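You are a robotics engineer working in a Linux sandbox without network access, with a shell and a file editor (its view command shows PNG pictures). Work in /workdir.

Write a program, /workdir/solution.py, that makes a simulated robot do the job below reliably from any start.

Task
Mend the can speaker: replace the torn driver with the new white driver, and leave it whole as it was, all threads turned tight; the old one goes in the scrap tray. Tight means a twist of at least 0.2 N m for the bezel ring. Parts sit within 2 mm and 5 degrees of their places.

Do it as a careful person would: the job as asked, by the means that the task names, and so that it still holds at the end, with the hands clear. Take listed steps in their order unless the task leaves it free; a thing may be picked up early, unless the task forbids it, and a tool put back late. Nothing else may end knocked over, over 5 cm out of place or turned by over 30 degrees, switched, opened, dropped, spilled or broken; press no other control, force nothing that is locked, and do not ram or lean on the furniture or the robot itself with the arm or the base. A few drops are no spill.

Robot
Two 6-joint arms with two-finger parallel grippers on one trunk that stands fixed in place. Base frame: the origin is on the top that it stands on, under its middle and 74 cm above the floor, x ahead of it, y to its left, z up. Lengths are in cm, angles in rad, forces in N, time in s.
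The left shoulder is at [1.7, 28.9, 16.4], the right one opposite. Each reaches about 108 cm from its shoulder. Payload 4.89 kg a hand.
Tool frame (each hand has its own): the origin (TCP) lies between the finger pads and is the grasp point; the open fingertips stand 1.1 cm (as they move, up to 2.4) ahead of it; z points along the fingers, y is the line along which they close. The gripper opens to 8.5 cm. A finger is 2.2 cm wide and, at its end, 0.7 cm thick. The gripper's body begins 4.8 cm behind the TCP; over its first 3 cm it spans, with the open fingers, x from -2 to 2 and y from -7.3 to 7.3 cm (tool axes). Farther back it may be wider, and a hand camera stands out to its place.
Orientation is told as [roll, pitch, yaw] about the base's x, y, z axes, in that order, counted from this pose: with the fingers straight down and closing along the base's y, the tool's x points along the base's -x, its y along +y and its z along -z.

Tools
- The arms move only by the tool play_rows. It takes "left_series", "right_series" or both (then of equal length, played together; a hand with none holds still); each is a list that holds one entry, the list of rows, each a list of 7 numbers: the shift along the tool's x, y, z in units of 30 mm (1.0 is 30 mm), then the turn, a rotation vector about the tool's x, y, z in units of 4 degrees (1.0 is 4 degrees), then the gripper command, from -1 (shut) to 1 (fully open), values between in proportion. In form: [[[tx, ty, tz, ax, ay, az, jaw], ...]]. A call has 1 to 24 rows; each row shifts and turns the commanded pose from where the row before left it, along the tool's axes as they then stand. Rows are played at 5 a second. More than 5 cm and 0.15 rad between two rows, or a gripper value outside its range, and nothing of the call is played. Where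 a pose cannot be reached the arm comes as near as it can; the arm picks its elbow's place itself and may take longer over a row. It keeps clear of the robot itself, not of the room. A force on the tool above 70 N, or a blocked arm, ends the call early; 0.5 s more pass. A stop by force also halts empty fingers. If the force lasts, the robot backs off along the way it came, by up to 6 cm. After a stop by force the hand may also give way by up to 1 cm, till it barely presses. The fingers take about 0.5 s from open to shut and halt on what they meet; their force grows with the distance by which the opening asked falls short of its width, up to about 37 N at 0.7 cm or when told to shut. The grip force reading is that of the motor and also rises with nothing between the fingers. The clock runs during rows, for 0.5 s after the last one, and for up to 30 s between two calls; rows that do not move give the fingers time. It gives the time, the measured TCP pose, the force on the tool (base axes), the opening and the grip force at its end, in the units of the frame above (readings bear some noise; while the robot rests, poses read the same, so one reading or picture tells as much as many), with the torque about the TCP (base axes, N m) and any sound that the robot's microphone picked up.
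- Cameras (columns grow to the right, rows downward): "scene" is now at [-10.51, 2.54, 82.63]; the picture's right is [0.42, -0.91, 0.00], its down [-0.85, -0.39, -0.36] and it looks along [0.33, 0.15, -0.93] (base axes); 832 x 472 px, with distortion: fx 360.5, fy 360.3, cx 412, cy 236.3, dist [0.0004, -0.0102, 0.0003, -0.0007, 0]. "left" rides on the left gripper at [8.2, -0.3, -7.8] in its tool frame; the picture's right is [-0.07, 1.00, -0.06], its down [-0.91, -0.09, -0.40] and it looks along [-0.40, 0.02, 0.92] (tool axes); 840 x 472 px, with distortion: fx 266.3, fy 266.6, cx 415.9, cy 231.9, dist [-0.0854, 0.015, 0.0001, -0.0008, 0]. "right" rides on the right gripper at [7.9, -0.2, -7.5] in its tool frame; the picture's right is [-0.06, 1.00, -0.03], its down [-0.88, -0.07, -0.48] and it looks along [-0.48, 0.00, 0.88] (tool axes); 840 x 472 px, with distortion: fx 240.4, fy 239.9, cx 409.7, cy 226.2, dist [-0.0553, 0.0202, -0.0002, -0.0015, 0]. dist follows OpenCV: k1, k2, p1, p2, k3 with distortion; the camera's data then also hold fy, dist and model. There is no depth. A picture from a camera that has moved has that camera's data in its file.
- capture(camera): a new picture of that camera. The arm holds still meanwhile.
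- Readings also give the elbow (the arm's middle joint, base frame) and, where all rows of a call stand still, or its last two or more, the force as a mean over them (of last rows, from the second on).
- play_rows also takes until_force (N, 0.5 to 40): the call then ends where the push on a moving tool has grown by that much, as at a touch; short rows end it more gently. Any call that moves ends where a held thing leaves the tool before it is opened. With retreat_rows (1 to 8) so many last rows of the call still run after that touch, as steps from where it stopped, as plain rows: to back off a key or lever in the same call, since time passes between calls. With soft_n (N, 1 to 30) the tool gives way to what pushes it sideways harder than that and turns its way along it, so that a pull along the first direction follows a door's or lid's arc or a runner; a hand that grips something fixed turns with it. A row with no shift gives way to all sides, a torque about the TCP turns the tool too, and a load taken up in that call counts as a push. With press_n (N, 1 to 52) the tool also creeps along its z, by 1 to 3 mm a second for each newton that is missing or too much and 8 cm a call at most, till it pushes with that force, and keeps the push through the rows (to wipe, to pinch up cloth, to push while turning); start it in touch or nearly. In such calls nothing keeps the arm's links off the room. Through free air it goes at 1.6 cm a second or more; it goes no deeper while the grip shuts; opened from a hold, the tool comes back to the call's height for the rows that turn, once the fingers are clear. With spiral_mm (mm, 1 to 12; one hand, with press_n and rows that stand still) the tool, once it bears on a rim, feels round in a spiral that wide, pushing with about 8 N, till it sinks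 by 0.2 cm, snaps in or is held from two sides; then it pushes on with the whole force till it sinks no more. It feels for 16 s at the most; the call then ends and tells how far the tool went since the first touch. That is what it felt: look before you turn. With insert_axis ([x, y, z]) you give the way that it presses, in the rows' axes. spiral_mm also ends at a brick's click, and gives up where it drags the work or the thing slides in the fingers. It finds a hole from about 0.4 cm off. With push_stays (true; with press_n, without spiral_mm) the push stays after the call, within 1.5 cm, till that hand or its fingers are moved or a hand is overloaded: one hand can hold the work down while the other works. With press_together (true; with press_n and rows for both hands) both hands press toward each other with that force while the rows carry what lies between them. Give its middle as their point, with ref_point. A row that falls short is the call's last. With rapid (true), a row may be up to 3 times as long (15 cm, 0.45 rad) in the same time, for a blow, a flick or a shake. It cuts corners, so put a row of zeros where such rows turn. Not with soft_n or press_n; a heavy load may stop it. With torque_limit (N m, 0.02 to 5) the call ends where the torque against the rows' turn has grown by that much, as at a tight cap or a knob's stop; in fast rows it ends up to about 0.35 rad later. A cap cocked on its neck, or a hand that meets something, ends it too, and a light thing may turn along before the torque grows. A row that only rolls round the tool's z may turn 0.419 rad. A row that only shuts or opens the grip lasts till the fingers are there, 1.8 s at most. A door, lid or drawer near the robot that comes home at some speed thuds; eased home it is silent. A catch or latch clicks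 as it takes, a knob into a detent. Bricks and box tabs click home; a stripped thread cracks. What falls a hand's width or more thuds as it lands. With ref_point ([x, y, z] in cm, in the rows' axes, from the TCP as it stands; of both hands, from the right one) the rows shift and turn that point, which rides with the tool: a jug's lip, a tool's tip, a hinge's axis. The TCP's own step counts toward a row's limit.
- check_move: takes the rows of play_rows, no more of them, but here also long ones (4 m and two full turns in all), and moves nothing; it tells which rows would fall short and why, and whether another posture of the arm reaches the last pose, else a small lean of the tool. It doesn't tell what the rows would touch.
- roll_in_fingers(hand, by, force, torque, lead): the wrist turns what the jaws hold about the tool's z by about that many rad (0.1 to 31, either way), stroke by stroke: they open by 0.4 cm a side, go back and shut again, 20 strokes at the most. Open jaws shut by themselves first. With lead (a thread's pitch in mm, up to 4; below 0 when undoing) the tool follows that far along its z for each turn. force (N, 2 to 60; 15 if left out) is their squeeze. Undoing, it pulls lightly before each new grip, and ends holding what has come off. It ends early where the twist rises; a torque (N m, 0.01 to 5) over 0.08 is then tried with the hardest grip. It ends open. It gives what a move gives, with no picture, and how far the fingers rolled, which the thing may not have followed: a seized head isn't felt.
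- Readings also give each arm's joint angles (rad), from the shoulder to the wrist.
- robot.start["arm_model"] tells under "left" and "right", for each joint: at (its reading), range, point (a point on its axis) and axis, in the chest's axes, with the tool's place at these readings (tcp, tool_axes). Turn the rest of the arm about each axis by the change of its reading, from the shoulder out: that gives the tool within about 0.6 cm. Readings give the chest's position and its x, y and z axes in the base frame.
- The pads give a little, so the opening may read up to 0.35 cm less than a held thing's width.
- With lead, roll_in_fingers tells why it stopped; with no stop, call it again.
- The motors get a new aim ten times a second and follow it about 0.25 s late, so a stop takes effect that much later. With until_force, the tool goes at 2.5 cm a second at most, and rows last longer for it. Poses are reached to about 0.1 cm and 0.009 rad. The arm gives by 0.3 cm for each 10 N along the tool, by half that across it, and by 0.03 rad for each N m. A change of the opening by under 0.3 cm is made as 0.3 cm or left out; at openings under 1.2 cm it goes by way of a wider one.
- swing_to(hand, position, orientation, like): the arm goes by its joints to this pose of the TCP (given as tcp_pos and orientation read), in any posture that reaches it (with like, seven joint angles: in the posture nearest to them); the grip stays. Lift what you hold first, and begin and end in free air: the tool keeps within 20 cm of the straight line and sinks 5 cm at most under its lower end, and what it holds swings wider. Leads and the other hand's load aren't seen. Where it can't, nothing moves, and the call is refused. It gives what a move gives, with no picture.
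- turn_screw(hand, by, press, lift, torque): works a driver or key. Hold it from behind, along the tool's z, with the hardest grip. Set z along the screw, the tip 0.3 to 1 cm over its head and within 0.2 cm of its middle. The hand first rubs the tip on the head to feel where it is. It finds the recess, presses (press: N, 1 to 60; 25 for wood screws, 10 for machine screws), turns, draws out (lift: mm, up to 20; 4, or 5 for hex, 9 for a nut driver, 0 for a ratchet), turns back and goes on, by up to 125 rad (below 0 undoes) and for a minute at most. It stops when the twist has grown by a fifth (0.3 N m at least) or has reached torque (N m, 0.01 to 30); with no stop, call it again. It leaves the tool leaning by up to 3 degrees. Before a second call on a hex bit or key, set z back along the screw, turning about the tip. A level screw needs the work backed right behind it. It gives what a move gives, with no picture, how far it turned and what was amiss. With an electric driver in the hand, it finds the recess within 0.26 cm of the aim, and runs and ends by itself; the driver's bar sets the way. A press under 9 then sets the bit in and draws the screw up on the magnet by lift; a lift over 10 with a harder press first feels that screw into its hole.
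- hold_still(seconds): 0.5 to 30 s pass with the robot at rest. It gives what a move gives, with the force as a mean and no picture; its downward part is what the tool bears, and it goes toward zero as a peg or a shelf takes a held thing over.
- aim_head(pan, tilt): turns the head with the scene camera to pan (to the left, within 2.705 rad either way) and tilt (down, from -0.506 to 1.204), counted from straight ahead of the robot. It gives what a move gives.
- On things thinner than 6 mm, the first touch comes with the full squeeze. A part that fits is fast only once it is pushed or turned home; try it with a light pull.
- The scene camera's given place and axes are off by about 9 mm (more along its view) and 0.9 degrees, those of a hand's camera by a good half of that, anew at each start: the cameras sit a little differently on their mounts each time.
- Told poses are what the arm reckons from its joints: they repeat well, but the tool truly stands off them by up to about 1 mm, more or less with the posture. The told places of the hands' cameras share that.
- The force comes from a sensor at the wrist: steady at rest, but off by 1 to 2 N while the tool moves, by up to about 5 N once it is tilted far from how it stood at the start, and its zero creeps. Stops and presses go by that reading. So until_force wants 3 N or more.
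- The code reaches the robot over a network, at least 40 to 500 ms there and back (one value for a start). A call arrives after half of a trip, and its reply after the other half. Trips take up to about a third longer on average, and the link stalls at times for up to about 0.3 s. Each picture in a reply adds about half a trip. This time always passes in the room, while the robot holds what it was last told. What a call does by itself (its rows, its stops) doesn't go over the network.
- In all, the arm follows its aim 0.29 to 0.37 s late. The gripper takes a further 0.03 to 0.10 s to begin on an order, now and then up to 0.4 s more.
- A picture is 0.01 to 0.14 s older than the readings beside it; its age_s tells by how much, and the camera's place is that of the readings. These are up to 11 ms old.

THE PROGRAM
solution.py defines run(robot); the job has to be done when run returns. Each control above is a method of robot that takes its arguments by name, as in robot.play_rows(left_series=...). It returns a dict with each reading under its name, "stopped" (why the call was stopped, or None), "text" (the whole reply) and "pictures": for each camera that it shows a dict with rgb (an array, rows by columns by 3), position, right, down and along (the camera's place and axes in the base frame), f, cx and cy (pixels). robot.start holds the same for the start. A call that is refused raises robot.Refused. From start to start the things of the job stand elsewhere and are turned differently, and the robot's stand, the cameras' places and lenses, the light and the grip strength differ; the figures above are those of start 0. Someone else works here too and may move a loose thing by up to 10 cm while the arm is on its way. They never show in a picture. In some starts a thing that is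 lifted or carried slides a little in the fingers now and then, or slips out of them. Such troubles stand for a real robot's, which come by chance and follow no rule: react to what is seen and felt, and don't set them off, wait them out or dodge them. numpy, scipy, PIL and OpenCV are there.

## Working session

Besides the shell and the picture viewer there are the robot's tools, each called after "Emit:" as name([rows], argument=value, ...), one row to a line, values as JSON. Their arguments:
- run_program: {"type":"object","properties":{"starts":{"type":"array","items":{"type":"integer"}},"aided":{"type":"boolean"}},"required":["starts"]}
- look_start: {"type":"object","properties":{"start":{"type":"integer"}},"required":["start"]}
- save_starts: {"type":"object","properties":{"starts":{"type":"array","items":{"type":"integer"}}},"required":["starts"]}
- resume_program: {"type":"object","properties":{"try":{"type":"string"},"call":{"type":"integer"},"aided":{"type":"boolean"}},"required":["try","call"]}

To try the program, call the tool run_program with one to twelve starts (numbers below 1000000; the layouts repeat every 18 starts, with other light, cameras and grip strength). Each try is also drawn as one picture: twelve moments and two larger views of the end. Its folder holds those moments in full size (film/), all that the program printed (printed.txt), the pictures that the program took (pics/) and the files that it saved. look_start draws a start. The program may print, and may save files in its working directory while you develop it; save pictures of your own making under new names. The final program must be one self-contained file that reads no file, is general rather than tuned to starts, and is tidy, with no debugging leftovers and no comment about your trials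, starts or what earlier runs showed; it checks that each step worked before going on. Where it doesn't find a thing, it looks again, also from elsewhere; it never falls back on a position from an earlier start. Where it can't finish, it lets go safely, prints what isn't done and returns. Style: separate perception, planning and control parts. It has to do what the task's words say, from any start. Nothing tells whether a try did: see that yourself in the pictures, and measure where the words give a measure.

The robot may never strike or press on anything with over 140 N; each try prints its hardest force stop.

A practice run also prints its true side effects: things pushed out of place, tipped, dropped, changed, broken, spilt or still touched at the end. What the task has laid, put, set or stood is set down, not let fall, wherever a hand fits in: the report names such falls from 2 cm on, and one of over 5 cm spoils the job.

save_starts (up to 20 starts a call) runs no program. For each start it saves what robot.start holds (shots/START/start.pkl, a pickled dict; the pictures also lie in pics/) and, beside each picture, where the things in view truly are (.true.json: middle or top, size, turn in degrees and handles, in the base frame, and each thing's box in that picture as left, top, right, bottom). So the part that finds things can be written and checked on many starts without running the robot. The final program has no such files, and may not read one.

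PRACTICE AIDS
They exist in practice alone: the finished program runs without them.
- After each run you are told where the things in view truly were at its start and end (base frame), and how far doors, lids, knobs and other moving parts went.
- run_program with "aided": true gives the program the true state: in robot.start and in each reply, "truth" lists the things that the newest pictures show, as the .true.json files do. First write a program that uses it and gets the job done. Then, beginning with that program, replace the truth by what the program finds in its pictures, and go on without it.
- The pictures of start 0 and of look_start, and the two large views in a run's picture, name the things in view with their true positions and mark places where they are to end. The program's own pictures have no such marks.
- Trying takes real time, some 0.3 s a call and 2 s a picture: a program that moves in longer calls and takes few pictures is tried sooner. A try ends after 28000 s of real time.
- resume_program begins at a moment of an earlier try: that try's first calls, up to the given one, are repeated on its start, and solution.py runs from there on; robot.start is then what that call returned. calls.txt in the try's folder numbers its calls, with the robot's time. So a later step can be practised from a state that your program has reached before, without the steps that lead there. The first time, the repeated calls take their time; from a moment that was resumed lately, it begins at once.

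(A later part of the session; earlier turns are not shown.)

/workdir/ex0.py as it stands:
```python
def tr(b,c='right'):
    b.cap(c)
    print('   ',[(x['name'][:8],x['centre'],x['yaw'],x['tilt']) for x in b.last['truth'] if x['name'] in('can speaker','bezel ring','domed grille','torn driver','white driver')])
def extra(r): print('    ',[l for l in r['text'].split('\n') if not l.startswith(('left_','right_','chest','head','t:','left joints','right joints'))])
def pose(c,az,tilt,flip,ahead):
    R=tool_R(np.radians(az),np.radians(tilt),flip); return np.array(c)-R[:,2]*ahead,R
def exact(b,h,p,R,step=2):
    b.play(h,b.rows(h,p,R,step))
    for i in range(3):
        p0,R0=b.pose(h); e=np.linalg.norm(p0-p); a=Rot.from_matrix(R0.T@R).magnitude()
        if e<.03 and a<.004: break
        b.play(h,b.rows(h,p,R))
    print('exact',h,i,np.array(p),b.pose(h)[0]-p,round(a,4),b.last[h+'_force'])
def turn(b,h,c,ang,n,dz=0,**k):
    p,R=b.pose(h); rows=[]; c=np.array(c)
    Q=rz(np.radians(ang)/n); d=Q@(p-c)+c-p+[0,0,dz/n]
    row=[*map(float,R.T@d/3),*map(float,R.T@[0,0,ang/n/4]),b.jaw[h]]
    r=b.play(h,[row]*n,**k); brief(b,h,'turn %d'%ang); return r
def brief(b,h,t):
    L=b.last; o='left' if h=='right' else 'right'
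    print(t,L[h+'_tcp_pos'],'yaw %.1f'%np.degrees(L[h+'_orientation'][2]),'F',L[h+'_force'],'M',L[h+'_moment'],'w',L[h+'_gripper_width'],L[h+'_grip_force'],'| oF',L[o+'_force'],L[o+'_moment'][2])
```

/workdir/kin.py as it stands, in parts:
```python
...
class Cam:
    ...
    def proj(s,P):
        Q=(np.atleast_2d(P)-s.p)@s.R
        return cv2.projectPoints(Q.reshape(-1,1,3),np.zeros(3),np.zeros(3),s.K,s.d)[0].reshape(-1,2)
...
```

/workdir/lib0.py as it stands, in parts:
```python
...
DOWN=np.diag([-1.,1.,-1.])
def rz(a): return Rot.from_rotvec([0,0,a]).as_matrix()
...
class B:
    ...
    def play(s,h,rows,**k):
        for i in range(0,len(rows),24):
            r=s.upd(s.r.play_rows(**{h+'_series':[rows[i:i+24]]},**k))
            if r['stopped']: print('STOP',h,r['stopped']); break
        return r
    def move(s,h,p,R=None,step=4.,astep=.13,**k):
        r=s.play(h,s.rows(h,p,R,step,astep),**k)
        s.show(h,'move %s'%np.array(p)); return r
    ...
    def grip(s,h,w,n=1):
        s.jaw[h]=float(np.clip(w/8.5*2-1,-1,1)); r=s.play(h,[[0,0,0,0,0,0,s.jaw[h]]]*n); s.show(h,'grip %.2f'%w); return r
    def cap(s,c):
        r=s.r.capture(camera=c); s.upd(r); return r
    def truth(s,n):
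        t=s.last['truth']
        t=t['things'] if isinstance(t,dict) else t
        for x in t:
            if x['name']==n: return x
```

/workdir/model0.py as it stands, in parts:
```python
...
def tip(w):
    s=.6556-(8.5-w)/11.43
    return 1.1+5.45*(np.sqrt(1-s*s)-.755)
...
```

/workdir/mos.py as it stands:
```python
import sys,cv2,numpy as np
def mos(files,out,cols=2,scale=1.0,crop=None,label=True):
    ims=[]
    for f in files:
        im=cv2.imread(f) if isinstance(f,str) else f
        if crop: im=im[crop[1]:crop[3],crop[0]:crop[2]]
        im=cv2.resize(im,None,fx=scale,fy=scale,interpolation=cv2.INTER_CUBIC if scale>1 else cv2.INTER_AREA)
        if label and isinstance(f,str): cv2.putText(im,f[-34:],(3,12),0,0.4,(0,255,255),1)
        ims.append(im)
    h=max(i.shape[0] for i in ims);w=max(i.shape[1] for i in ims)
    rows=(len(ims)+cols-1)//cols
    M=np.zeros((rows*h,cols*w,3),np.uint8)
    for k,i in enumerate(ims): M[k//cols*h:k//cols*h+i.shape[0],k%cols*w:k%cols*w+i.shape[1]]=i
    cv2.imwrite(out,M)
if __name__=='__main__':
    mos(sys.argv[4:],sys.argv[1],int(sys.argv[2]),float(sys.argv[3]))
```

```bash
cd /workdir; python3 - <<'E'
import json,pickle,os
for k in range(18):
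  for i in (k,k+18,k+36,k+54):
    if not os.path.exists(f'shots/{i}'): continue
    T={}
    for c in('scene','left','right'):
        for t in json.load(open(f'shots/{i}/pics/000_{c}.true.json'))['things']: T[t['name']]=t
    d=pickle.load(open(f'shots/{i}/start.pkl','rb'))
    g=lambda n:T[n]['centre'] if n in T else None
    print(i,'can',g('can speaker'),T['can speaker']['size'][0],'drv',g('white driver'),T.get('white driver',{}).get('tilt'),'tray',T['scrap']['top'],'leaf',g('leaflet'),'fr',g('full-range driver'),d['left_tcp_pos'][:2],set(T)-{'can speaker','white driver','scrap','leaflet','full-range driver','domed grille','bezel ring','scrap tray','spares board'} or '')
E
python3 -c "
from mos import *
from kin import *
ims=[]
for i in range(36):
    c=Cam('shots/%d/pics/000_scene.png'%i)
    A,B=np.meshgrid(np.arange(45,-45,-.32),np.arange(45,-20,-.32))
    uv=c.proj(np.stack([B,A,0*A],-1).reshape(-1,3)).reshape(*A.shape,2).astype(np.float32)
    im=cv2.remap(c.im,uv[...,0],uv[...,1],cv2.INTER_CUBIC); cv2.putText(im,str(i),(3,14),0,.5,(0,255,255)); ims.append(im)
mos(ims,'tmp/a.png',6)"
```

```text
0 can [12.6, -0.5, 2.9] 5.6 drv [3.9, -26.5, 2.2] 0 tray [4.7, 19.8, 0.4] leaf None fr [27.1, -42.6, 1.3] [54.87, 11.76] 
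18 can [12.6, -0.5, 2.9] 5.6 drv [3.9, -26.5, 2.2] 0 tray [4.7, 19.8, 0.4] leaf None fr None [53.79, 16.04] 
36 can [12.6, -0.5, 2.9] 5.6 drv [3.9, -26.5, 2.2] 0 tray [4.7, 19.8, 0.4] leaf None fr [27.1, -42.6, 1.3] [53.72, 16.17] 
54 can [12.6, -0.5, 2.9] 5.6 drv [3.9, -26.5, 2.2] 0 tray [4.7, 19.8, 0.4] leaf None fr None [52.33, 20.28] 
1 can [12.3, -4.3, 2.4] 5.4 drv [-0.3, -12.3, 1.7] 0 tray [12.4, 20.3, 0.0] leaf None fr None [55.51, 7.8] 
19 can [12.3, -4.3, 2.4] 5.4 drv [-0.3, -12.3, 1.7] 0 tray [12.4, 20.3, 0.0] leaf None fr [22.0, -38.9, 0.8] [56.91, 18.38] 
2 can [17.2, 3.0, 2.4] 5.4 drv [18.1, 15.2, 0.9] 0 tray [12.9, -10.4, 0.0] leaf [44.2, 11.0, 11.9] fr None [53.81, 28.62] 
20 can [17.2, 3.0, 2.4] 5.4 drv [18.1, 15.2, 0.9] 0 tray [12.9, -10.4, 0.0] leaf [44.2, 11.0, 11.9] fr None [61.64, 40.9] 
3 can [20.5, 15.4, 2.9] 5.8 drv [24.1, 4.0, 1.2] 0 tray [15.7, -9.9, 0.2] leaf [46.2, 6.1, 12.7] fr None [44.88, 45.62] 
21 can [20.5, 15.4, 2.9] 5.8 drv [24.1, 4.0, 1.2] 0 tray [15.7, -9.9, 0.2] leaf [46.2, 6.1, 12.7] fr None [50.54, 48.14] 
4 can [10.4, 9.7, 2.4] 5.6 drv [13.6, -22.5, 1.7] 0 tray [3.9, 21.9, -0.1] leaf None fr None [42.1, 65.0] 
22 can [10.4, 9.7, 2.4] 5.6 drv [13.6, -22.5, 1.7] 0 tray [3.9, 21.9, -0.1] leaf None fr None [45.07, 62.14] 
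5 can [13.1, 2.5, 3.2] 6.2 drv [16.7, -10.3, 1.4] 0 tray [7.2, 22.5, 0.3] leaf None fr None [50.41, 37.63] 
23 can [13.1, 2.5, 3.2] 6.2 drv [16.7, -10.3, 1.4] 0 tray [7.2, 22.5, 0.3] leaf None fr None [58.32, 44.85] 
6 can [10.3, 5.4, 2.3] 5.6 drv [3.5, -18.9, 1.5] 0 tray [14.5, 19.3, -0.2] leaf None fr None [53.49, 55.52] 
24 can [10.3, 5.4, 2.3] 5.6 drv [3.5, -18.9, 1.5] 0 tray [14.5, 19.3, -0.2] leaf None fr None [40.57, 45.53] 
7 can [21.1, 5.4, 2.3] 6.0 drv [13.2, 22.9, 1.5] 0 tray [14.5, -9.6, -0.4] leaf [42.4, 14.1, 12.2] fr None [50.71, 35.65] 
25 can [21.1, 5.4, 2.3] 6.0 drv [13.2, 22.9, 1.5] 0 tray [14.5, -9.6, -0.4] leaf [42.4, 14.1, 12.2] fr None [58.1, 43.57] 
8 can [9.5, 8.7, 2.4] 5.5 drv [14.4, -2.5, 0.9] 0 tray [12.2, -17.4, 0.0] leaf [40.1, 5.6, 12.5] fr None [48.0, 40.46] 
26 can [9.5, 8.7, 2.4] 5.5 drv [14.4, -2.5, 0.9] 0 tray [12.2, -17.4, 0.0] leaf [40.1, 5.6, 12.5] fr None [57.79, 50.76] 
9 can [9.7, -7.3, 2.1] 5.4 drv [15.0, -2.8, 0.6] 0 tray [10.3, -21.7, -0.3] leaf [37.1, 4.8, 12.6] fr None [46.6, -9.03] 
27 can [9.7, -7.3, 2.1] 5.4 drv [15.0, -2.8, 0.6] 0 tray [10.3, -21.7, -0.3] leaf [37.1, 4.8, 12.6] fr None [47.05, -6.32] 
10 can [19.1, 3.4, 2.4] 5.5 drv [17.8, -11.3, 0.8] 0 tray [9.0, 17.3, -0.1] leaf None fr None [60.62, 40.96] 
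28 can [19.1, 3.4, 2.4] 5.5 drv [17.8, -11.3, 0.8] 0 tray [9.0, 17.3, -0.1] leaf None fr None [48.18, 28.85] 
11 can [17.0, -12.8, 2.9] 6.2 drv [13.1, -0.7, 1.1] 0 tray [10.1, -28.1, 0.1] leaf [39.0, -12.1, 12.7] fr None [38.51, -5.13] 
29 can [17.0, -12.8, 2.9] 6.2 drv [13.1, -0.7, 1.1] 0 tray [10.1, -28.1, 0.1] leaf [39.0, -12.1, 12.7] fr None [38.43, -5.6] 
12 can [13.9, 3.3, 2.1] 5.5 drv [13.9, 15.5, 1.5] 0 tray [9.4, -17.8, -0.3] leaf [33.5, -1.3, 11.6] fr None [51.14, 35.24] 
30 can [13.9, 3.3, 2.1] 5.5 drv [13.9, 15.5, 1.5] 0 tray [9.4, -17.8, -0.3] leaf [33.5, -1.3, 11.6] fr None [56.28, 38.04] 
13 can [2.9, 11.5, 3.0] 6.1 drv [1.3, -20.4, 2.1] 0 tray [13.5, 28.1, 0.2] leaf None fr None [47.5, 60.29] 
31 can [2.9, 11.5, 3.0] 6.1 drv [1.3, -20.4, 2.1] 0 tray [13.5, 28.1, 0.2] leaf None fr None [38.8, 59.08] 
14 can [10.4, 1.4, 3.0] 6.1 drv [4.7, -25.7, 2.1] 0 tray [6.6, 15.4, 0.2] leaf None fr None [64.13, 19.24] 
32 can [10.4, 1.4, 3.0] 6.1 drv [4.7, -25.7, 2.1] 0 tray [6.6, 15.4, 0.2] leaf None fr None [51.29, 22.7] 
15 can [8.6, -12.6, 2.1] 5.5 drv [15.1, -0.5, 0.5] 0 tray [14.3, -27.6, -0.4] leaf [36.4, -3.8, 11.8] fr None [47.34, -3.23] 
33 can [8.6, -12.6, 2.1] 5.5 drv [15.1, -0.5, 0.5] 0 tray [14.3, -27.6, -0.4] leaf [36.4, -3.8, 11.8] fr None [47.39, -3.26] 
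16 can [13.9, -3.5, 2.9] 6.1 drv [2.3, -15.1, 1.1] 0 tray [15.3, 17.8, 0.1] leaf None fr None [53.13, 18.06] 
34 can [13.9, -3.5, 2.9] 6.1 drv [2.3, -15.1, 1.1] 0 tray [15.3, 17.8, 0.1] leaf None fr None [62.54, 18.56] 
17 can [24.0, 5.0, 2.3] 5.9 drv [27.3, 11.0, 0.7] 0 tray [15.8, -9.4, -0.3] leaf [44.9, 3.9, 11.9] fr None [63.44, 34.67] 
35 can [24.0, 5.0, 2.3] 5.9 drv [27.3, 11.0, 0.7] 0 tray [15.8, -9.4, -0.3] leaf [44.9, 3.9, 11.9] fr None [53.47, 39.18] 
```

View /workdir/tmp/a.png

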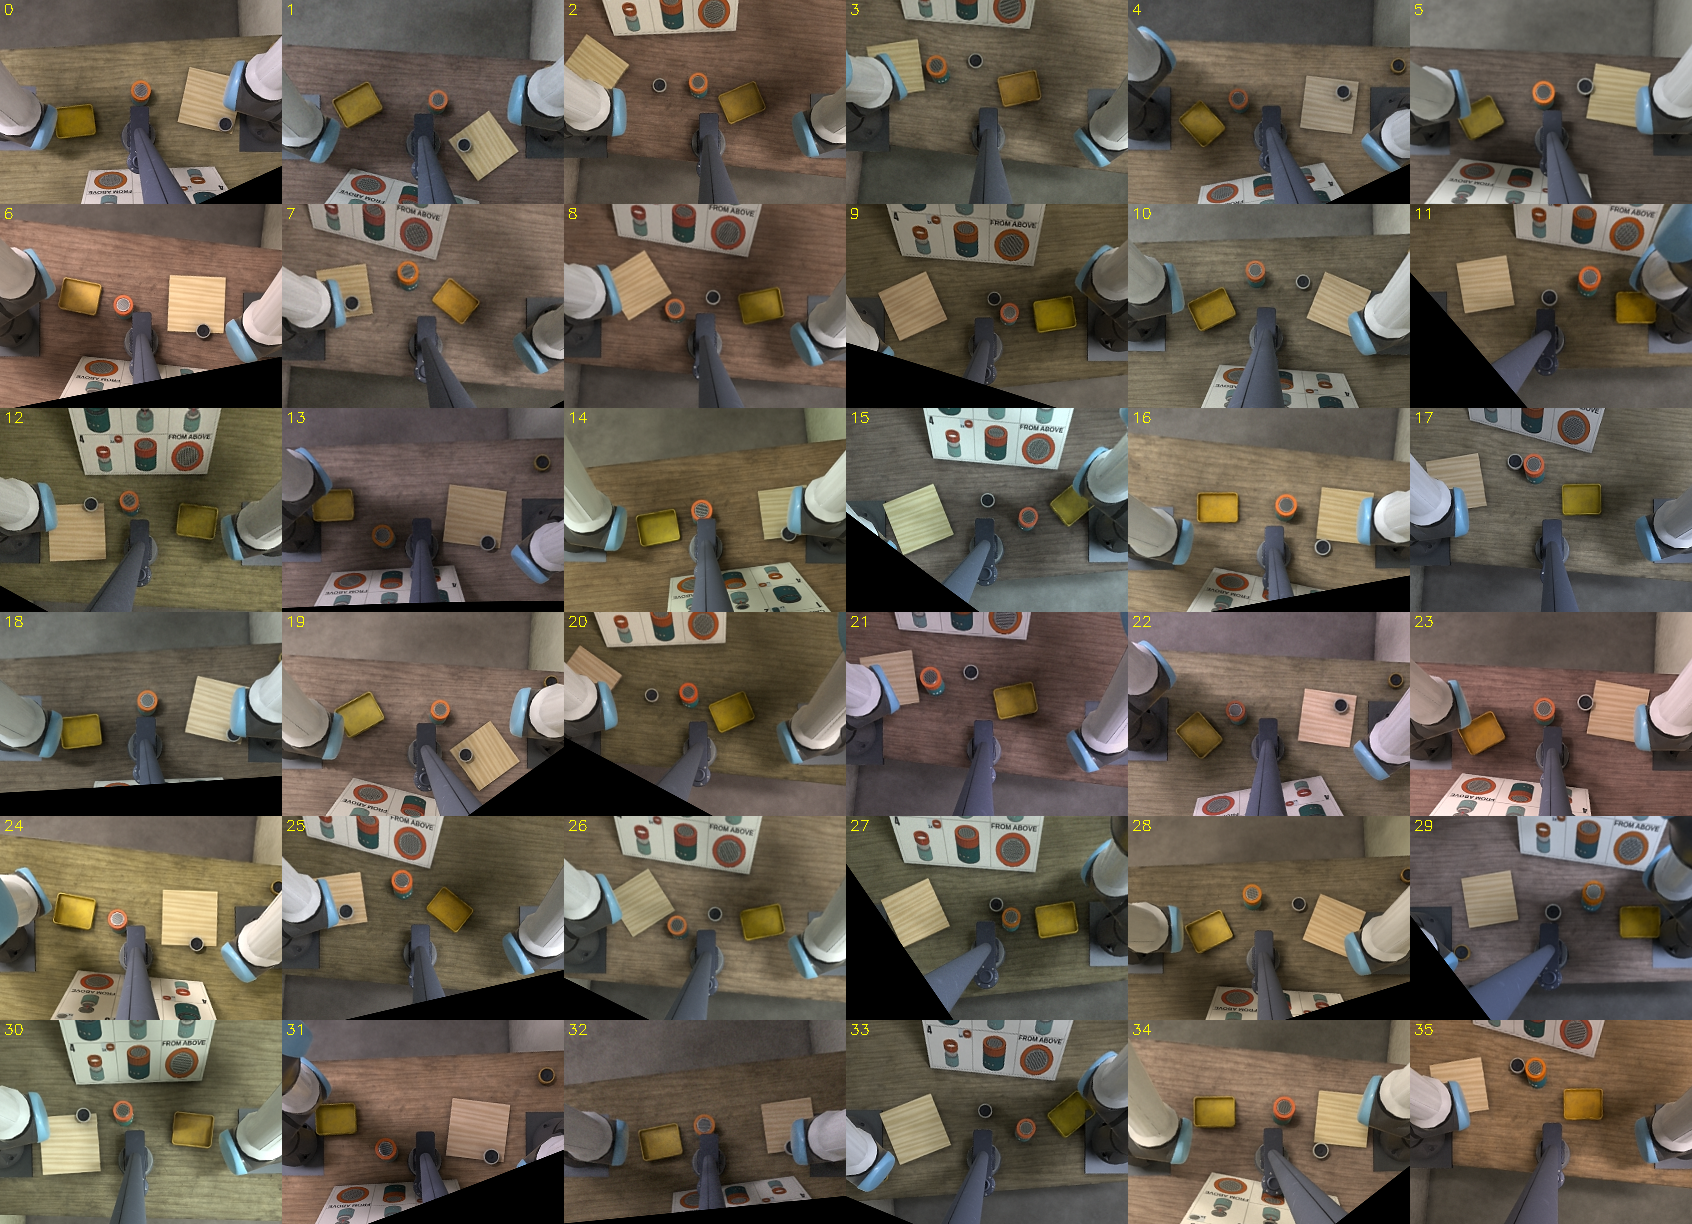

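```bash
cd /workdir; grep -n ' 226.2 s' runs/010_start10/calls.txt; cat lib0.py model0.py ex0.py > solution.py; cat >> solution.py <<'E'
def run(robot):
    b=B(robot); b.jaw['right']=6/8.5*2-1
    b.cap('right')
    c=np.array([19.12,3.32])
    R=rz(np.radians(70))@DOWN
    def pick(c,ztip,w,R=R):
        b.grip('right',w+1); p=np.array([c[0],c[1],ztip+tip(w)])
        b.move('right',[c[0],c[1],13],R); b.move('right',p+[0,0,2],R); exact(b,'right',p,R,1); b.grip('right',0); r=b.move('right',p+[0,0,1],step=.2); extra(r); b.move('right',[c[0],c[1],13],R); tr(b)
    def touch(c,z,t=''):
        exact(b,'right',[c[0],c[1],z+.7],R,step=2); r=b.move('right',[c[0],c[1],z-.6],R,step=.1,until_force=3); brief(b,'right','touch '+t); extra(r) if 'ound' in r['text'] else 0
    pick(b.truth('white driver')['centre'],1.5,4.4,rz(np.radians(10))@DOWN)
    b.move('right',[c[0],c[1],13],R); touch(c,7.6,'driver'); b.grip('right',5.4); b.move('right',[c[0],c[1],13],R); tr(b)
    pick(b.truth('domed grille')['centre'],-.3,4.8,rz(np.radians(130))@DOWN)
    b.move('right',[c[0],c[1],13],R); tr(b)
    for d in ([.3,0],[.2,0],[.1,0],[-.1,0],[-.2,0],[-.3,0],[0,.2],[0,-.2],[0,0]):
        touch(c+d,8.05,'grille %s'%d); tr(b); b.move('right',b.pose('right')[0]+[0,0,.7],R)
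    touch(c,8.05); b.grip('right',5.8); b.move('right',[c[0],c[1],13],R); tr(b)
    pick(b.truth('bezel ring')['centre'],0.2,5.6)
    b.move('right',[c[0],c[1],13],R); tr(b)
    for d in ([.3,0],[.2,0],[.1,0],[-.1,0],[-.2,0],[0,0]):
        exact(b,'right',[*(c+d),10],R); r=b.move('right',[*(c+d),7],R,step=.13,until_force=3); brief(b,'right','touch ring %s'%d); tr(b)
        if any(d): b.move('right',[*(c+d),10],R,step=1)
E
```

```text
167:167 226.2 s play_rows
```

Emit:
resume_program(try="runs/010_start10", call=167, aided=true)

```text
start 10: the program ran to its end; ended at 398 s after 159 calls; force stops 0; side effects: cs bezel is still touched; picture: runs/012_start10/film.png
truly, at the start (base frame, cm): can speaker middle [19.1, 3.4, 2.4], turned 121.0 degrees; white driver middle [17.8, -11.3, 0.8], turned 12.0 degrees; domed grille middle [19.1, 3.4, 6.4], turned 121.0 degrees; bezel ring middle [19.1, 3.4, 5.8], turned 121.0 degrees; scrap top [9.0, 17.3, -0.1], turned 116.0 degrees
truly, at the end (base frame, cm): can speaker middle [19.1, 3.3, 2.4], turned 121.0 degrees; white driver middle [19.1, 3.3, 4.7], turned 72.0 degrees; domed grille middle [19.0, 3.4, 6.4], turned 59.0 degrees; bezel ring middle [19.1, 3.3, 6.1], turned 30.0 degrees; torn driver middle [22.9, -15.9, 1.2], turned 136.0 degrees; scrap top [9.0, 17.3, -0.1], turned 116.0 degrees; scrap tray middle [9.0, 17.3, 0.5], turned 116.0 degrees; spares board middle [11.3, -23.1, 0.0], turned 69.0 degrees; leaflet middle [-18.7, -4.5, 12.1], turned 87.0 degrees
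P right stopped in row 9 (right hand): the force on the tool changed by as much as was asked; the commanded pose now lies on the row's line, as far along as the tool got
move [19.02  3.32  7.  ] right t 381.8 [19.05, 3.38, 9.22] [0.002, -0.002, 1.22] F [0.4, 0.5, -0.6] M [-0.09, 0.03, 0.02] w 5.58 27.8 q [1.002, 0.122, 0.0, 2.147, 2.269, 1.569, -0.218]
touch ring [-0.1, 0] [19.05, 3.38, 9.22] yaw 69.9 F [0.4, 0.5, -0.6] M [-0.09, 0.03, 0.02] w 5.58 27.8 | oF [1.4, -1.9, -0.1] -0.29
    [('can spea', [19.1, 3.3, 2.4], 121.0, 0), ('white dr', [19.1, 3.4, 4.7], 72.0, 0), ('domed gr', [19.1, 3.4, 6.4], 59.0, 0), ('bezel ri', [19.1, 3.4, 7.7], 30.0, 0)]
move [19.02  3.32 10.  ] right t 382.8 [19.01, 3.32, 10.0] [0.002, -0.002, 1.22] F [0.6, 0.2, -1.1] M [-0.04, 0.08, 0.02] w 5.58 27.4 q [1.002, 0.106, 0.0, 2.138, 2.248, 1.569, -0.218]
exact right 2 [18.92  3.32 10.  ] [-0.06  0.    0.01] 0.0072 [-0.2, 0.3, -1.1]
STOP right stopped in row 8 (right hand): the force on the tool changed by as much as was asked; the commanded pose now lies on the row's line, as far along as the tool got
move [18.92  3.32  7.  ] right t 388.7 [18.92, 3.34, 9.28] [0.002, -0.002, 1.22] F [0.3, 0.6, -0.9] M [-0.1, 0.03, 0.04] w 5.58 27.9 q [1.004, 0.119, 0.0, 2.147, 2.267, 1.569, -0.216]
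touch ring [-0.2, 0] [18.92, 3.34, 9.28] yaw 69.9 F [0.3, 0.6, -0.9] M [-0.1, 0.03, 0.04] w 5.58 27.9 | oF [1.1, -1.6, -0.1] -0.24
    [('can spea', [19.1, 3.3, 2.4], 121.0, 0), ('white dr', [19.1, 3.4, 4.7], 72.0, 0), ('domed gr', [19.1, 3.4, 6.4], 59.0, 0), ('bezel ri', [18.9, 3.3, 7.8], 30.0, 0)]
move [18.92  3.32 10.  ] right t 389.7 [18.93, 3.34, 10.01] [0.002, -0.002, 1.22] F [0.0, 0.5, -0.7] M [-0.09, -0.01, 0.0] w 5.58 27.3 q [1.004, 0.106, 0.0, 2.138, 2.246, 1.569, -0.216]
exact right 2 [19.12  3.32 10.  ] [-0.01  0.01  0.01] 0.0062 [0.0, 0.0, -1.4]
STOP right stopped in row 20 (right hand): the force on the tool changed by as much as was asked; the commanded pose now lies on the row's line, as far along as the tool got
move [19.12  3.32  7.  ] right t 398.0 [19.08, 3.31, 7.63] [-0.003, 0.002, 1.225] F [0.2, -0.6, -0.2] M [0.0, 0.05, 0.04] w 5.58 27.6 q [1.004, 0.152, 0.0, 2.164, 2.314, 1.574, -0.222]
touch ring [0, 0] [19.08, 3.31, 7.63] yaw 70.2 F [0.2, -0.6, -0.2] M [0.0, 0.05, 0.04] w 5.58 27.6 | oF [0.9, -1.4, -0.1] -0.22
    [('can spea', [19.1, 3.3, 2.4], 121.0, 0), ('white dr', [19.1, 3.3, 4.7], 72.0, 0), ('domed gr', [19.0, 3.4, 6.4], 59.0, 0), ('bezel ri', [19.1, 3.3, 6.1], 30.0, 0)]
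```

```bash
cd /workdir; D=$(ls -d runs/* | tail -1); echo $D; grep  '^grip 0\|^touch\|^  ' $D/printed.txt | sed "s/, ('torn.*//; s/| oF.*//; s/ q \[.*//" | cut -c1-200; tail -1 $D/calls.txt
```

```text
runs/012_start10
grip 0.00 right t 236.8 [17.81, -11.29, 3.69] [0.0, 0.002, 0.173] F [-0.3, 0.2, -0.7] M [-0.04, -0.04, 0.01] w 4.39 27.7
     []
    [('can spea', [19.1, 3.3, 2.4], 121.0, 0), ('white dr', [17.8, -11.3, 10.1], 12.0, 0), ('domed gr', [12.0, -7.9, 0.2], 123.0, 0), ('bezel ri', [24.0, -6.0, 0.7], 30.0, 0)
touch driver [19.12, 3.34, 7.63] yaw 70.3 F [0.1, 0.3, -0.5] M [-0.05, -0.04, 0.02] w 4.39 27.6 
    [('can spea', [19.1, 3.3, 2.4], 121.0, 0), ('white dr', [19.1, 3.3, 4.7], 72.0, 0), ('domed gr', [12.0, -7.9, 0.2], 123.0, 0), ('bezel ri', [24.0, -6.0, 0.7], 30.0, 0)]
grip 0.00 right t 262.4 [11.95, -7.95, 1.84] [0.0, 0.0, 2.269] F [0.2, -0.2, 0.0] M [0.0, 0.01, 0.01] w 4.76 27.7
     []
    [('can spea', [19.1, 3.3, 2.4], 121.0, 0), ('white dr', [19.1, 3.3, 4.7], 72.0, 0), ('domed gr', [11.9, -7.9, 11.4], 123.0, 0), ('bezel ri', [24.0, -6.0, 0.7], 30.0, 0)
    [('can spea', [19.1, 3.3, 2.4], 121.0, 0), ('white dr', [19.1, 3.3, 4.7], 72.0, 0), ('domed gr', [19.2, 3.4, 11.3], 63.0, 0), ('bezel ri', [24.0, -6.0, 0.7], 30.0, 0)]
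touch grille [0.3, 0] [19.39, 3.37, 8.31] yaw 70.0 F [0.6, -0.1, -0.2] M [0.02, 0.04, 0.0] w 4.76 27.9 
    [('can spea', [19.1, 3.3, 2.4], 121.0, 0), ('white dr', [19.1, 3.3, 4.7], 72.0, 0), ('domed gr', [19.4, 3.4, 6.7], 63.0, 0), ('bezel ri', [24.0, -6.0, 0.7], 30.0, 0)]
touch grille [0.2, 0] [19.3, 3.26, 8.33] yaw 70.0 F [0.4, -0.1, 0.6] M [0.03, 0.0, 0.02] w 4.76 27.7 
    [('can spea', [19.1, 3.3, 2.4], 121.0, 0), ('white dr', [19.1, 3.3, 4.7], 72.0, 0), ('domed gr', [19.3, 3.3, 6.7], 63.0, 0), ('bezel ri', [24.0, -6.0, 0.7], 30.0, 0)]
touch grille [0.1, 0] [19.19, 3.28, 8.05] yaw 70.0 F [0.0, -0.1, 0.4] M [0.02, 0.0, 0.01] w 4.76 27.7 
    [('can spea', [19.1, 3.3, 2.4], 121.0, 0), ('white dr', [19.2, 3.3, 4.7], 72.0, 0), ('domed gr', [19.2, 3.3, 6.4], 63.0, 1), ('bezel ri', [24.0, -6.0, 0.7], 30.0, 0)]
touch grille [-0.1, 0] [19.08, 3.32, 8.04] yaw 70.2 F [0.1, 0.1, 0.4] M [-0.01, 0.0, 0.02] w 4.76 27.5 
    [('can spea', [19.1, 3.3, 2.4], 121.0, 0), ('white dr', [19.1, 3.3, 4.7], 72.0, 0), ('domed gr', [19.1, 3.3, 6.4], 63.0, 0), ('bezel ri', [24.0, -6.0, 0.7], 30.0, 0)]
touch grille [-0.2, 0] [18.85, 3.32, 8.35] yaw 69.7 F [-0.2, 0.1, 0.3] M [0.0, -0.04, 0.02] w 4.73 26.8 
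    [('can spea', [19.1, 3.3, 2.4], 121.0, 0), ('white dr', [19.1, 3.3, 4.7], 72.0, 0), ('domed gr', [18.9, 3.3, 6.7], 60.0, 0), ('bezel ri', [24.0, -6.0, 0.7], 30.0, 0)]
touch grille [-0.3, 0] [18.88, 3.3, 8.33] yaw 70.2 F [0.4, 0.2, -0.4] M [-0.03, 0.03, 0.01] w 4.73 26.8 
    [('can spea', [19.1, 3.3, 2.4], 121.0, 0), ('white dr', [19.1, 3.3, 4.7], 72.0, 0), ('domed gr', [18.9, 3.3, 6.7], 60.0, 0), ('bezel ri', [24.0, -6.0, 0.7], 30.0, 0)]
touch grille [0, 0.2] [19.15, 3.46, 8.32] yaw 69.8 F [-0.6, 1.2, 0.1] M [-0.17, -0.1, 0.02] w 4.73 26.5 
    [('can spea', [19.1, 3.3, 2.4], 121.0, 0), ('white dr', [19.1, 3.3, 4.7], 72.0, 0), ('domed gr', [19.2, 3.5, 6.7], 60.0, 0), ('bezel ri', [24.0, -6.0, 0.7], 30.0, 0)]
touch grille [0, -0.2] [19.2, 3.13, 8.33] yaw 69.8 F [-0.3, 0.1, -0.1] M [0.0, -0.08, 0.02] w 4.73 26.9 
    [('can spea', [19.1, 3.3, 2.4], 121.0, 0), ('white dr', [19.1, 3.3, 4.7], 72.0, 0), ('domed gr', [19.2, 3.1, 6.7], 60.0, 0), ('bezel ri', [24.0, -6.0, 0.7], 30.0, 0)]
touch grille [0, 0] [19.13, 3.3, 8.04] yaw 69.9 F [-0.6, 0.4, -0.4] M [-0.05, -0.12, 0.03] w 4.73 27.1 
    [('can spea', [19.1, 3.3, 2.4], 121.0, 0), ('white dr', [19.1, 3.3, 4.7], 72.0, 0), ('domed gr', [19.2, 3.3, 6.4], 60.0, 0), ('bezel ri', [24.0, -6.0, 0.7], 30.0, 0)]
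touch  [19.12, 3.32, 8.25] yaw 69.9 F [0.3, -0.2, -0.7] M [0.02, 0.02, 0.01] w 4.73 27.4 
    [('can spea', [19.1, 3.3, 2.4], 121.0, 0), ('white dr', [19.2, 3.3, 4.7], 72.0, 0), ('domed gr', [19.2, 3.3, 6.4], 59.0, 0), ('bezel ri', [24.0, -6.0, 0.7], 30.0, 0)]
grip 0.00 right t 347.8 [24.06, -6.04, 2.23] [-0.002, 0.002, 1.221] F [0.7, -0.5, -0.3] M [0.04, 0.08, 0.03] w 5.58 27.7
     []
    [('can spea', [19.1, 3.3, 2.4], 121.0, 0), ('white dr', [19.2, 3.3, 4.7], 72.0, 0), ('domed gr', [19.2, 3.3, 6.4], 59.0, 0), ('bezel ri', [24.0, -6.0, 11.5], 30.0, 0)
    [('can spea', [19.1, 3.3, 2.4], 121.0, 0), ('white dr', [19.2, 3.3, 4.7], 72.0, 0), ('domed gr', [19.2, 3.3, 6.4], 59.0, 0), ('bezel ri', [19.1, 3.4, 11.4], 30.0, 1)]
touch ring [0.3, 0] [19.5, 3.36, 9.38] yaw 69.9 F [-0.1, 0.0, 0.3] M [0.02, -0.04, 0.02] w 5.58 27.7 
    [('can spea', [19.1, 3.3, 2.4], 121.0, 0), ('white dr', [19.1, 3.3, 4.7], 72.0, 0), ('domed gr', [19.2, 3.4, 6.4], 59.0, 0), ('bezel ri', [19.5, 3.4, 7.9], 30.0, 0)]
touch ring [0.2, 0] [19.27, 3.38, 9.26] yaw 69.9 F [0.2, 0.2, -0.4] M [-0.05, 0.01, 0.03] w 5.58 27.4 
    [('can spea', [19.1, 3.3, 2.4], 121.0, 0), ('white dr', [19.2, 3.3, 4.7], 72.0, 0), ('domed gr', [19.2, 3.4, 6.4], 59.0, 0), ('bezel ri', [19.3, 3.4, 7.8], 30.0, 0)]
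touch ring [0.1, 0] [19.22, 3.33, 7.85] yaw 69.9 F [0.0, 0.2, -0.4] M [-0.03, 0.02, 0.02] w 5.58 27.8 
    [('can spea', [19.1, 3.3, 2.4], 121.0, 0), ('white dr', [19.2, 3.3, 4.7], 72.0, 0), ('domed gr', [19.2, 3.4, 6.4], 59.0, 0), ('bezel ri', [19.2, 3.4, 6.3], 30.0, 0)]
touch ring [-0.1, 0] [19.05, 3.38, 9.22] yaw 69.9 F [0.4, 0.5, -0.6] M [-0.09, 0.03, 0.02] w 5.58 27.8 
    [('can spea', [19.1, 3.3, 2.4], 121.0, 0), ('white dr', [19.1, 3.4, 4.7], 72.0, 0), ('domed gr', [19.1, 3.4, 6.4], 59.0, 0), ('bezel ri', [19.1, 3.4, 7.7], 30.0, 0)]
touch ring [-0.2, 0] [18.92, 3.34, 9.28] yaw 69.9 F [0.3, 0.6, -0.9] M [-0.1, 0.03, 0.04] w 5.58 27.9 
    [('can spea', [19.1, 3.3, 2.4], 121.0, 0), ('white dr', [19.1, 3.4, 4.7], 72.0, 0), ('domed gr', [19.1, 3.4, 6.4], 59.0, 0), ('bezel ri', [18.9, 3.3, 7.8], 30.0, 0)]
touch ring [0, 0] [19.08, 3.31, 7.63] yaw 70.2 F [0.2, -0.6, -0.2] M [0.0, 0.05, 0.04] w 5.58 27.6 
    [('can spea', [19.1, 3.3, 2.4], 121.0, 0), ('white dr', [19.1, 3.3, 4.7], 72.0, 0), ('domed gr', [19.0, 3.4, 6.4], 59.0, 0), ('bezel ri', [19.1, 3.3, 6.1], 30.0, 0)]
326 398.1 s capture
```

```bash
cd /workdir; cat lib0.py model0.py ex0.py > solution.py; cat >> solution.py <<'E'
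def run(robot):
    b=B(robot); b.jaw['right']=-1
    c=np.array([19.12,3.32]); zt=-.5
    R=rz(np.radians(70))@DOWN
    for d in ([.25,0],[-.15,.2]):
        b.move('right',[*c,10],R,step=.3); exact(b,'right',[*(c+d),10],R); r=b.move('right',[*(c+d),7],R,step=.13,until_force=3); brief(b,'right','touch ring %s'%d)
        r=b.play('right',[[0,0,0,0,0,0,-1]]*3,press_n=5,spiral_mm=4); brief(b,'right','spiral t=%.1f'%r['t']); extra(r); tr(b)
        r=b.move('right',b.pose('right')[0]*[1,1,0]+[0,0,7],R,step=.13,until_force=3); brief(b,'right','touch'); tr(b)
    r=b.play('right',[[0,0,0,0,0,0,-1]]*5,press_n=4); brief(b,'right','press'); extra(r)
    r=b.play('right',[[0,0,0,0,0,0,-1]]*5,press_n=4,push_stays=True); brief(b,'right','press stay'); extra(r)
    b.grip('right',6.6); b.move('right',[*c,13],R); tr(b)
    c=np.array(b.truth('can speaker')['centre'])[:2]
    G=np.array([c[0],c[1],6.5])
    p,R=pose(G,265,20,True,1.0); b.move('right',p+[0,-8,8],R)
    b.move('left',[27,18,20],rz(np.radians(-110))@DOWN);b.move('left',[27,18,20],rz(np.radians(20))@DOWN)
    pl,Rl=pose([c[0],c[1],zt+2.2],55,65,False,1.0)
    b.move('left',pl-Rl[:,2]*8+[0,0,12],Rl); b.move('left',pl-Rl[:,2]*6,Rl,step=2); exact(b,'left',pl,Rl,1)
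    b.grip('left',6.2); b.grip('left',0,2)
    b.move('right',p+[0,0,4],R)
    for k in range(16):
        p,R=pose(G,265,20,True,1.0); b.move('right',p,R,step=1); b.grip('right',0); brief(b,'right','shut')
        r=turn(b,'right',G,-60,12,dz=-.05,torque_limit=.15); extra(r) if r['stopped'] or 'ound' in r['text'] else 0
        tr(b)
        st=r['stopped']; b.grip('right',6.6); turn(b,'right',G,85-np.degrees(b.last['right_orientation'][2]),8)
        if st: break
    p,R=pose(G,265,20,True,1.0); b.move('right',p,R,step=1); b.grip('right',0); brief(b,'right','shut')
    for i in range(15):
        r=turn(b,'right',G,-4,2); extra(r) if 'ound' in r['text'] else 0
        if i%5==4: tr(b)
E
```

```text
(no output)
```

Emit:
resume_program(try="runs/012_start10", call=326, aided=true)

```text
start 10: the program ran to its end; ended at 603 s after 117 calls; force stops 0; side effects: cs body is still touched; cs bezel is still touched; picture: runs/013_start10/film.png
truly, at the start (base frame, cm): can speaker middle [19.1, 3.4, 2.4], turned 121.0 degrees; white driver middle [17.8, -11.3, 0.8], turned 12.0 degrees; domed grille middle [19.1, 3.4, 6.4], turned 121.0 degrees; bezel ring middle [19.1, 3.4, 5.8], turned 121.0 degrees; scrap top [9.0, 17.3, -0.1], turned 116.0 degrees
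truly, at the end (base frame, cm): can speaker middle [18.9, 3.6, 2.4], turned 130.0 degrees; white driver middle [18.9, 3.6, 4.7], turned 82.0 degrees; domed grille middle [18.9, 3.6, 6.4], turned 73.0 degrees; bezel ring middle [18.9, 3.6, 5.8], turned 129.0 degrees; torn driver middle [22.9, -15.9, 1.2], turned 136.0 degrees; scrap top [9.0, 17.3, -0.1], turned 116.0 degrees; scrap tray middle [9.0, 17.3, 0.5], turned 116.0 degrees; spares board middle [11.3, -23.1, 0.0], turned 69.0 degrees; leaflet middle [-18.7, -4.5, 12.1], turned 87.0 degrees
F [-1.3, 0.5, -0.6] M [0.02, -0.11, -0.02] w 5.58 27.5 | oF [2.4, -1.8, 0.9] -0.32
turn -4 [18.85, 3.27, 7.42] yaw 81.8 F [-0.1, -0.4, -0.9] M [0.07, -0.05, 0.23] w 5.58 27.5 | oF [1.8, -0.2, 1.3] -0.49
turn -4 [18.82, 3.28, 7.41] yaw 77.6 F [-0.3, -0.5, -0.4] M [0.08, -0.05, 0.29] w 5.58 27.7 | oF [1.4, -0.9, 1.8] -0.55
turn -4 [18.81, 3.29, 7.41] yaw 73.8 F [-2.6, -0.2, 0.6] M [0.02, 0.05, 0.35] w 5.58 27.4 | oF [2.0, -0.2, 1.3] -0.55
turn -4 [18.76, 3.28, 7.44] yaw 69.8 F [0.3, -1.0, -0.7] M [0.19, 0.09, 0.34] w 5.58 28.4 | oF [0.3, -0.8, 1.4] -0.65
turn -4 [18.74, 3.3, 7.44] yaw 65.9 F [-2.8, 0.7, -0.5] M [-0.02, -0.09, 0.5] w 5.58 28.0 | oF [3.4, -1.6, 1.2] -0.72
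    [('can spea', [18.9, 3.6, 2.4], 131.0, 0), ('white dr', [18.9, 3.6, 4.7], 83.0, 0), ('domed gr', [18.9, 3.6, 6.4], 74.0, 0), ('bezel ri', [18.9, 3.6, 5.8], 130.0, 0), ('torn dri', [22.9, -15.9, 1.2], 136.0, 63)]
turn -4 [18.75, 3.34, 7.4] yaw 62.3 F [-2.3, -0.2, 0.0] M [0.12, 0.01, 0.72] w 5.58 26.9 | oF [2.8, -2.0, 1.6] -0.99
turn -4 [18.69, 3.3, 7.43] yaw 58.3 F [-2.1, -1.0, -0.1] M [0.16, 0.05, 0.62] w 5.58 27.6 | oF [2.2, -1.2, 2.0] -0.86
turn -4 [18.71, 3.28, 7.44] yaw 53.9 F [-3.6, -1.7, 0.7] M [0.14, 0.05, 0.45] w 5.51 26.8 | oF [3.7, -1.7, 1.8] -0.7
turn -4 [18.62, 3.27, 7.45] yaw 50.7 F [-4.6, -1.4, 0.0] M [0.14, 0.01, 0.85] w 5.47 26.2 | oF [4.4, 0.2, 2.0] -1.08
turn -4 [18.68, 3.38, 7.45] yaw 46.6 F [-2.5, 0.0, 0.0] M [0.13, -0.09, 0.92] w 5.51 26.9 | oF [4.4, -0.7, 2.8] -1.2
    [('can spea', [18.9, 3.6, 2.4], 130.0, 0), ('white dr', [18.9, 3.6, 4.7], 82.0, 0), ('domed gr', [18.9, 3.6, 6.4], 73.0, 0), ('bezel ri', [18.9, 3.6, 5.8], 129.0, 0), ('torn dri', [22.9, -15.9, 1.2], 136.0, 63)]
turn -4 [18.6, 3.33, 7.42] yaw 42.7 F [-1.7, -1.0, 0.9] M [0.17, -0.03, 0.82] w 5.58 27.3 | oF [2.8, -3.1, 1.8] -1.05
turn -4 [18.63, 3.4, 7.44] yaw 38.1 F [-0.1, -0.7, 0.1] M [0.13, -0.06, 0.7] w 5.58 27.6 | oF [2.2, -2.9, 2.7] -0.96
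turn -4 [18.62, 3.41, 7.46] yaw 34.2 F [-2.2, -0.3, 0.3] M [0.17, 0.02, 0.58] w 5.58 27.0 | oF [2.6, -2.9, 2.4] -0.81
turn -4 [18.58, 3.4, 7.45] yaw 29.7 F [-2.5, -0.2, 0.9] M [0.19, 0.11, 0.69] w 5.47 26.3 | oF [3.0, -2.4, 3.2] -0.88
turn -4 [18.62, 3.47, 7.45] yaw 26.5 F [-0.2, 2.0, -0.2] M [0.12, -0.13, 1.04] w 5.47 25.6 | oF [3.1, -1.3, 3.5] -1.31
    [('can spea', [18.9, 3.6, 2.4], 130.0, 0), ('white dr', [18.9, 3.6, 4.7], 82.0, 0), ('domed gr', [18.9, 3.6, 6.4], 73.0, 0), ('bezel ri', [18.9, 3.6, 5.8], 129.0, 0), ('torn dri', [22.9, -15.9, 1.2], 136.0, 63)]
```

```bash
cd /workdir; D=$(ls -d runs/* | tail -1); echo $D; grep  '^spiral\|^touch\|^  \|^turn -\|^press' $D/printed.txt | sed "s/, ('torn.*//; s/('white.*('bezel/('bezel/; s/ q \[.*//" | cut -c1-330; tail -1 $D/calls.txt
```

```text
runs/013_start10
touch ring [0.25, 0] [19.38, 3.3, 7.37] yaw 70.0 F [0.5, 0.0, -2.2] M [-0.01, 0.04, 0.04] w 5.58 27.5 | oF [0.9, -1.4, 0.1] -0.22
spiral t=428.9 [19.37, 3.27, 7.35] yaw 69.3 F [1.2, -3.2, 3.4] M [-0.11, -0.05, 0.05] w 5.58 27.7 | oF [1.0, -1.5, -0.1] -0.23
     ['the right tool went since the first touch: [-0.02, -0.04, 0.01]']
    [('can spea', [19.4, 3.3, 2.4], 122.0, 0), ('bezel ri', [19.4, 3.3, 6.1], 29.0, 0)
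touch [19.35, 3.27, 7.36] yaw 70.1 F [0.8, 0.5, -2.6] M [-0.09, 0.09, 0.02] w 5.58 27.1 | oF [1.1, -1.7, -0.2] -0.24
    [('can spea', [19.4, 3.3, 2.4], 123.0, 0), ('bezel ri', [19.4, 3.3, 6.1], 30.0, 0)
touch ring [-0.15, 0.2] [18.96, 3.51, 7.37] yaw 70.1 F [0.4, 0.3, -2.3] M [-0.08, 0.03, 0.03] w 5.58 27.7 | oF [1.1, -1.6, -0.1] -0.25
spiral t=458.9 [18.92, 3.47, 7.34] yaw 69.7 F [2.0, -2.7, 3.7] M [-0.11, -0.12, 0.01] w 5.58 26.8 | oF [1.0, -1.7, 0.0] -0.24
     ['the right tool went since the first touch: [-0.03, -0.04, 0.0]']
    [('can spea', [19.0, 3.5, 2.4], 131.0, 0), ('bezel ri', [19.0, 3.6, 6.1], 30.0, 0)
touch [18.91, 3.51, 7.36] yaw 69.7 F [-0.2, -0.1, -2.2] M [0.0, -0.02, 0.01] w 5.58 27.4 | oF [1.1, -1.5, -0.1] -0.26
    [('can spea', [19.0, 3.5, 2.4], 131.0, 0), ('bezel ri', [18.9, 3.6, 6.1], 30.0, 0)
press [18.84, 3.57, 7.34] yaw 70.1 F [-0.1, -1.0, 2.0] M [-0.1, -0.07, 0.0] w 5.58 27.9 | oF [1.2, -1.6, 0.2] -0.28
     []
press stay [18.85, 3.57, 7.34] yaw 70.1 F [-0.6, -0.4, 2.7] M [-0.13, -0.13, 0.0] w 5.58 27.5 | oF [1.0, -1.6, 0.1] -0.24
     []
    [('can spea', [18.9, 3.6, 2.4], 132.0, 0), ('bezel ri', [18.9, 3.6, 6.1], 30.0, 0)
turn -60 [18.59, 3.48, 7.43] yaw 24.9 F [0.1, -1.8, 0.3] M [0.2, -0.05, 0.09] w 5.47 27.8 | oF [1.3, -1.2, 1.7] -0.32
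    [('can spea', [18.9, 3.6, 2.4], 132.0, 0), ('bezel ri', [18.9, 3.6, 6.1], -30.0, 0)
turn -60 [18.5, 3.45, 7.47] yaw 24.7 F [0.0, -0.7, 0.2] M [0.1, 0.02, 0.06] w 5.58 27.5 | oF [1.8, -1.1, 1.1] -0.35
    [('can spea', [18.9, 3.6, 2.4], 132.0, 0), ('bezel ri', [18.9, 3.6, 6.1], -90.0, 0)
turn -60 [18.58, 3.48, 7.47] yaw 24.8 F [-1.5, -0.6, 0.5] M [-0.06, -0.05, 0.06] w 5.58 28.0 | oF [3.1, -2.0, 1.2] -0.33
    [('can spea', [18.9, 3.6, 2.4], 132.0, 0), ('bezel ri', [18.9, 3.6, 6.0], -150.0, 0)
turn -60 [18.57, 3.47, 7.42] yaw 25.1 F [0.6, -1.5, -0.1] M [0.18, 0.01, 0.1] w 5.47 27.7 | oF [1.2, -1.2, 1.4] -0.35
    [('can spea', [18.9, 3.6, 2.4], 132.0, 0), ('bezel ri', [18.9, 3.6, 6.0], 150.0, 0)
turn -60 [18.56, 3.45, 7.47] yaw 25.0 F [-1.3, -0.3, 0.3] M [0.14, 0.19, 0.08] w 5.58 27.7 | oF [4.7, -1.7, 1.4] -0.36
    [('can spea', [19.0, 3.6, 2.4], 132.0, 0), ('bezel ri', [18.9, 3.6, 6.0], 90.0, 0)
turn -60 [18.58, 3.46, 7.43] yaw 25.0 F [0.7, 1.9, 0.5] M [0.21, 0.02, 0.09] w 5.58 27.7 | oF [1.6, -2.2, 2.1] -0.39
    [('can spea', [18.9, 3.6, 2.4], 132.0, 0), ('bezel ri', [18.9, 3.6, 5.9], 29.0, 0)
turn -60 [18.55, 3.47, 7.43] yaw 25.0 F [-0.9, -1.2, 0.6] M [0.12, -0.12, 0.07] w 5.47 27.8 | oF [1.6, -1.4, 1.8] -0.37
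    [('can spea', [18.9, 3.6, 2.4], 132.0, 0), ('bezel ri', [18.9, 3.6, 5.9], -30.0, 0)
turn -60 [18.55, 3.45, 7.43] yaw 25.0 F [-3.3, -0.5, 2.5] M [0.1, 0.07, 0.1] w 5.58 27.9 | oF [3.5, -2.2, 1.5] -0.3
    [('can spea', [18.9, 3.6, 2.4], 132.0, 0), ('bezel ri', [18.9, 3.6, 5.9], -90.0, 0)
turn -60 [18.59, 3.42, 7.42] yaw 24.9 F [-2.6, 2.8, 0.1] M [0.15, -0.01, 0.1] w 5.58 27.6 | oF [3.5, -3.8, 1.5] -0.34
    [('can spea', [18.9, 3.6, 2.4], 132.0, 0), ('bezel ri', [18.9, 3.6, 5.8], -151.0, 0)
turn -60 [18.56, 3.47, 7.44] yaw 25.4 F [-0.7, -0.8, 0.3] M [0.15, -0.02, 0.02] w 5.47 27.5 | oF [1.9, -1.9, 0.6] -0.32
     ['stopped in row 12 (right hand): the torque grew by the amount asked; the commanded pose is now the measured one']
    [('can spea', [18.9, 3.6, 2.4], 132.0, 0), ('bezel ri', [18.9, 3.6, 5.8], 149.0, 0)
turn -4 [18.85, 3.27, 7.42] yaw 81.8 F [-0.1, -0.4, -0.9] M [0.07, -0.05, 0.23] w 5.58 27.5 | oF [1.8, -0.2, 1.3] -0.49
turn -4 [18.82, 3.28, 7.41] yaw 77.6 F [-0.3, -0.5, -0.4] M [0.08, -0.05, 0.29] w 5.58 27.7 | oF [1.4, -0.9, 1.8] -0.55
turn -4 [18.81, 3.29, 7.41] yaw 73.8 F [-2.6, -0.2, 0.6] M [0.02, 0.05, 0.35] w 5.58 27.4 | oF [2.0, -0.2, 1.3] -0.55
turn -4 [18.76, 3.28, 7.44] yaw 69.8 F [0.3, -1.0, -0.7] M [0.19, 0.09, 0.34] w 5.58 28.4 | oF [0.3, -0.8, 1.4] -0.65
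turn -4 [18.74, 3.3, 7.44] yaw 65.9 F [-2.8, 0.7, -0.5] M [-0.02, -0.09, 0.5] w 5.58 28.0 | oF [3.4, -1.6, 1.2] -0.72
    [('can spea', [18.9, 3.6, 2.4], 131.0, 0), ('bezel ri', [18.9, 3.6, 5.8], 130.0, 0)
turn -4 [18.75, 3.34, 7.4] yaw 62.3 F [-2.3, -0.2, 0.0] M [0.12, 0.01, 0.72] w 5.58 26.9 | oF [2.8, -2.0, 1.6] -0.99
turn -4 [18.69, 3.3, 7.43] yaw 58.3 F [-2.1, -1.0, -0.1] M [0.16, 0.05, 0.62] w 5.58 27.6 | oF [2.2, -1.2, 2.0] -0.86
turn -4 [18.71, 3.28, 7.44] yaw 53.9 F [-3.6, -1.7, 0.7] M [0.14, 0.05, 0.45] w 5.51 26.8 | oF [3.7, -1.7, 1.8] -0.7
turn -4 [18.62, 3.27, 7.45] yaw 50.7 F [-4.6, -1.4, 0.0] M [0.14, 0.01, 0.85] w 5.47 26.2 | oF [4.4, 0.2, 2.0] -1.08
turn -4 [18.68, 3.38, 7.45] yaw 46.6 F [-2.5, 0.0, 0.0] M [0.13, -0.09, 0.92] w 5.51 26.9 | oF [4.4, -0.7, 2.8] -1.2
    [('can spea', [18.9, 3.6, 2.4], 130.0, 0), ('bezel ri', [18.9, 3.6, 5.8], 129.0, 0)
turn -4 [18.6, 3.33, 7.42] yaw 42.7 F [-1.7, -1.0, 0.9] M [0.17, -0.03, 0.82] w 5.58 27.3 | oF [2.8, -3.1, 1.8] -1.05
turn -4 [18.63, 3.4, 7.44] yaw 38.1 F [-0.1, -0.7, 0.1] M [0.13, -0.06, 0.7] w 5.58 27.6 | oF [2.2, -2.9, 2.7] -0.96
turn -4 [18.62, 3.41, 7.46] yaw 34.2 F [-2.2, -0.3, 0.3] M [0.17, 0.02, 0.58] w 5.58 27.0 | oF [2.6, -2.9, 2.4] -0.81
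turn -4 [18.58, 3.4, 7.45] yaw 29.7 F [-2.5, -0.2, 0.9] M [0.19, 0.11, 0.69] w 5.47 26.3 | oF [3.0, -2.4, 3.2] -0.88
turn -4 [18.62, 3.47, 7.45] yaw 26.5 F [-0.2, 2.0, -0.2] M [0.12, -0.13, 1.04] w 5.47 25.6 | oF [3.1, -1.3, 3.5] -1.31
    [('can spea', [18.9, 3.6, 2.4], 130.0, 0), ('bezel ri', [18.9, 3.6, 5.8], 129.0, 0)
443 603.2 s capture
```

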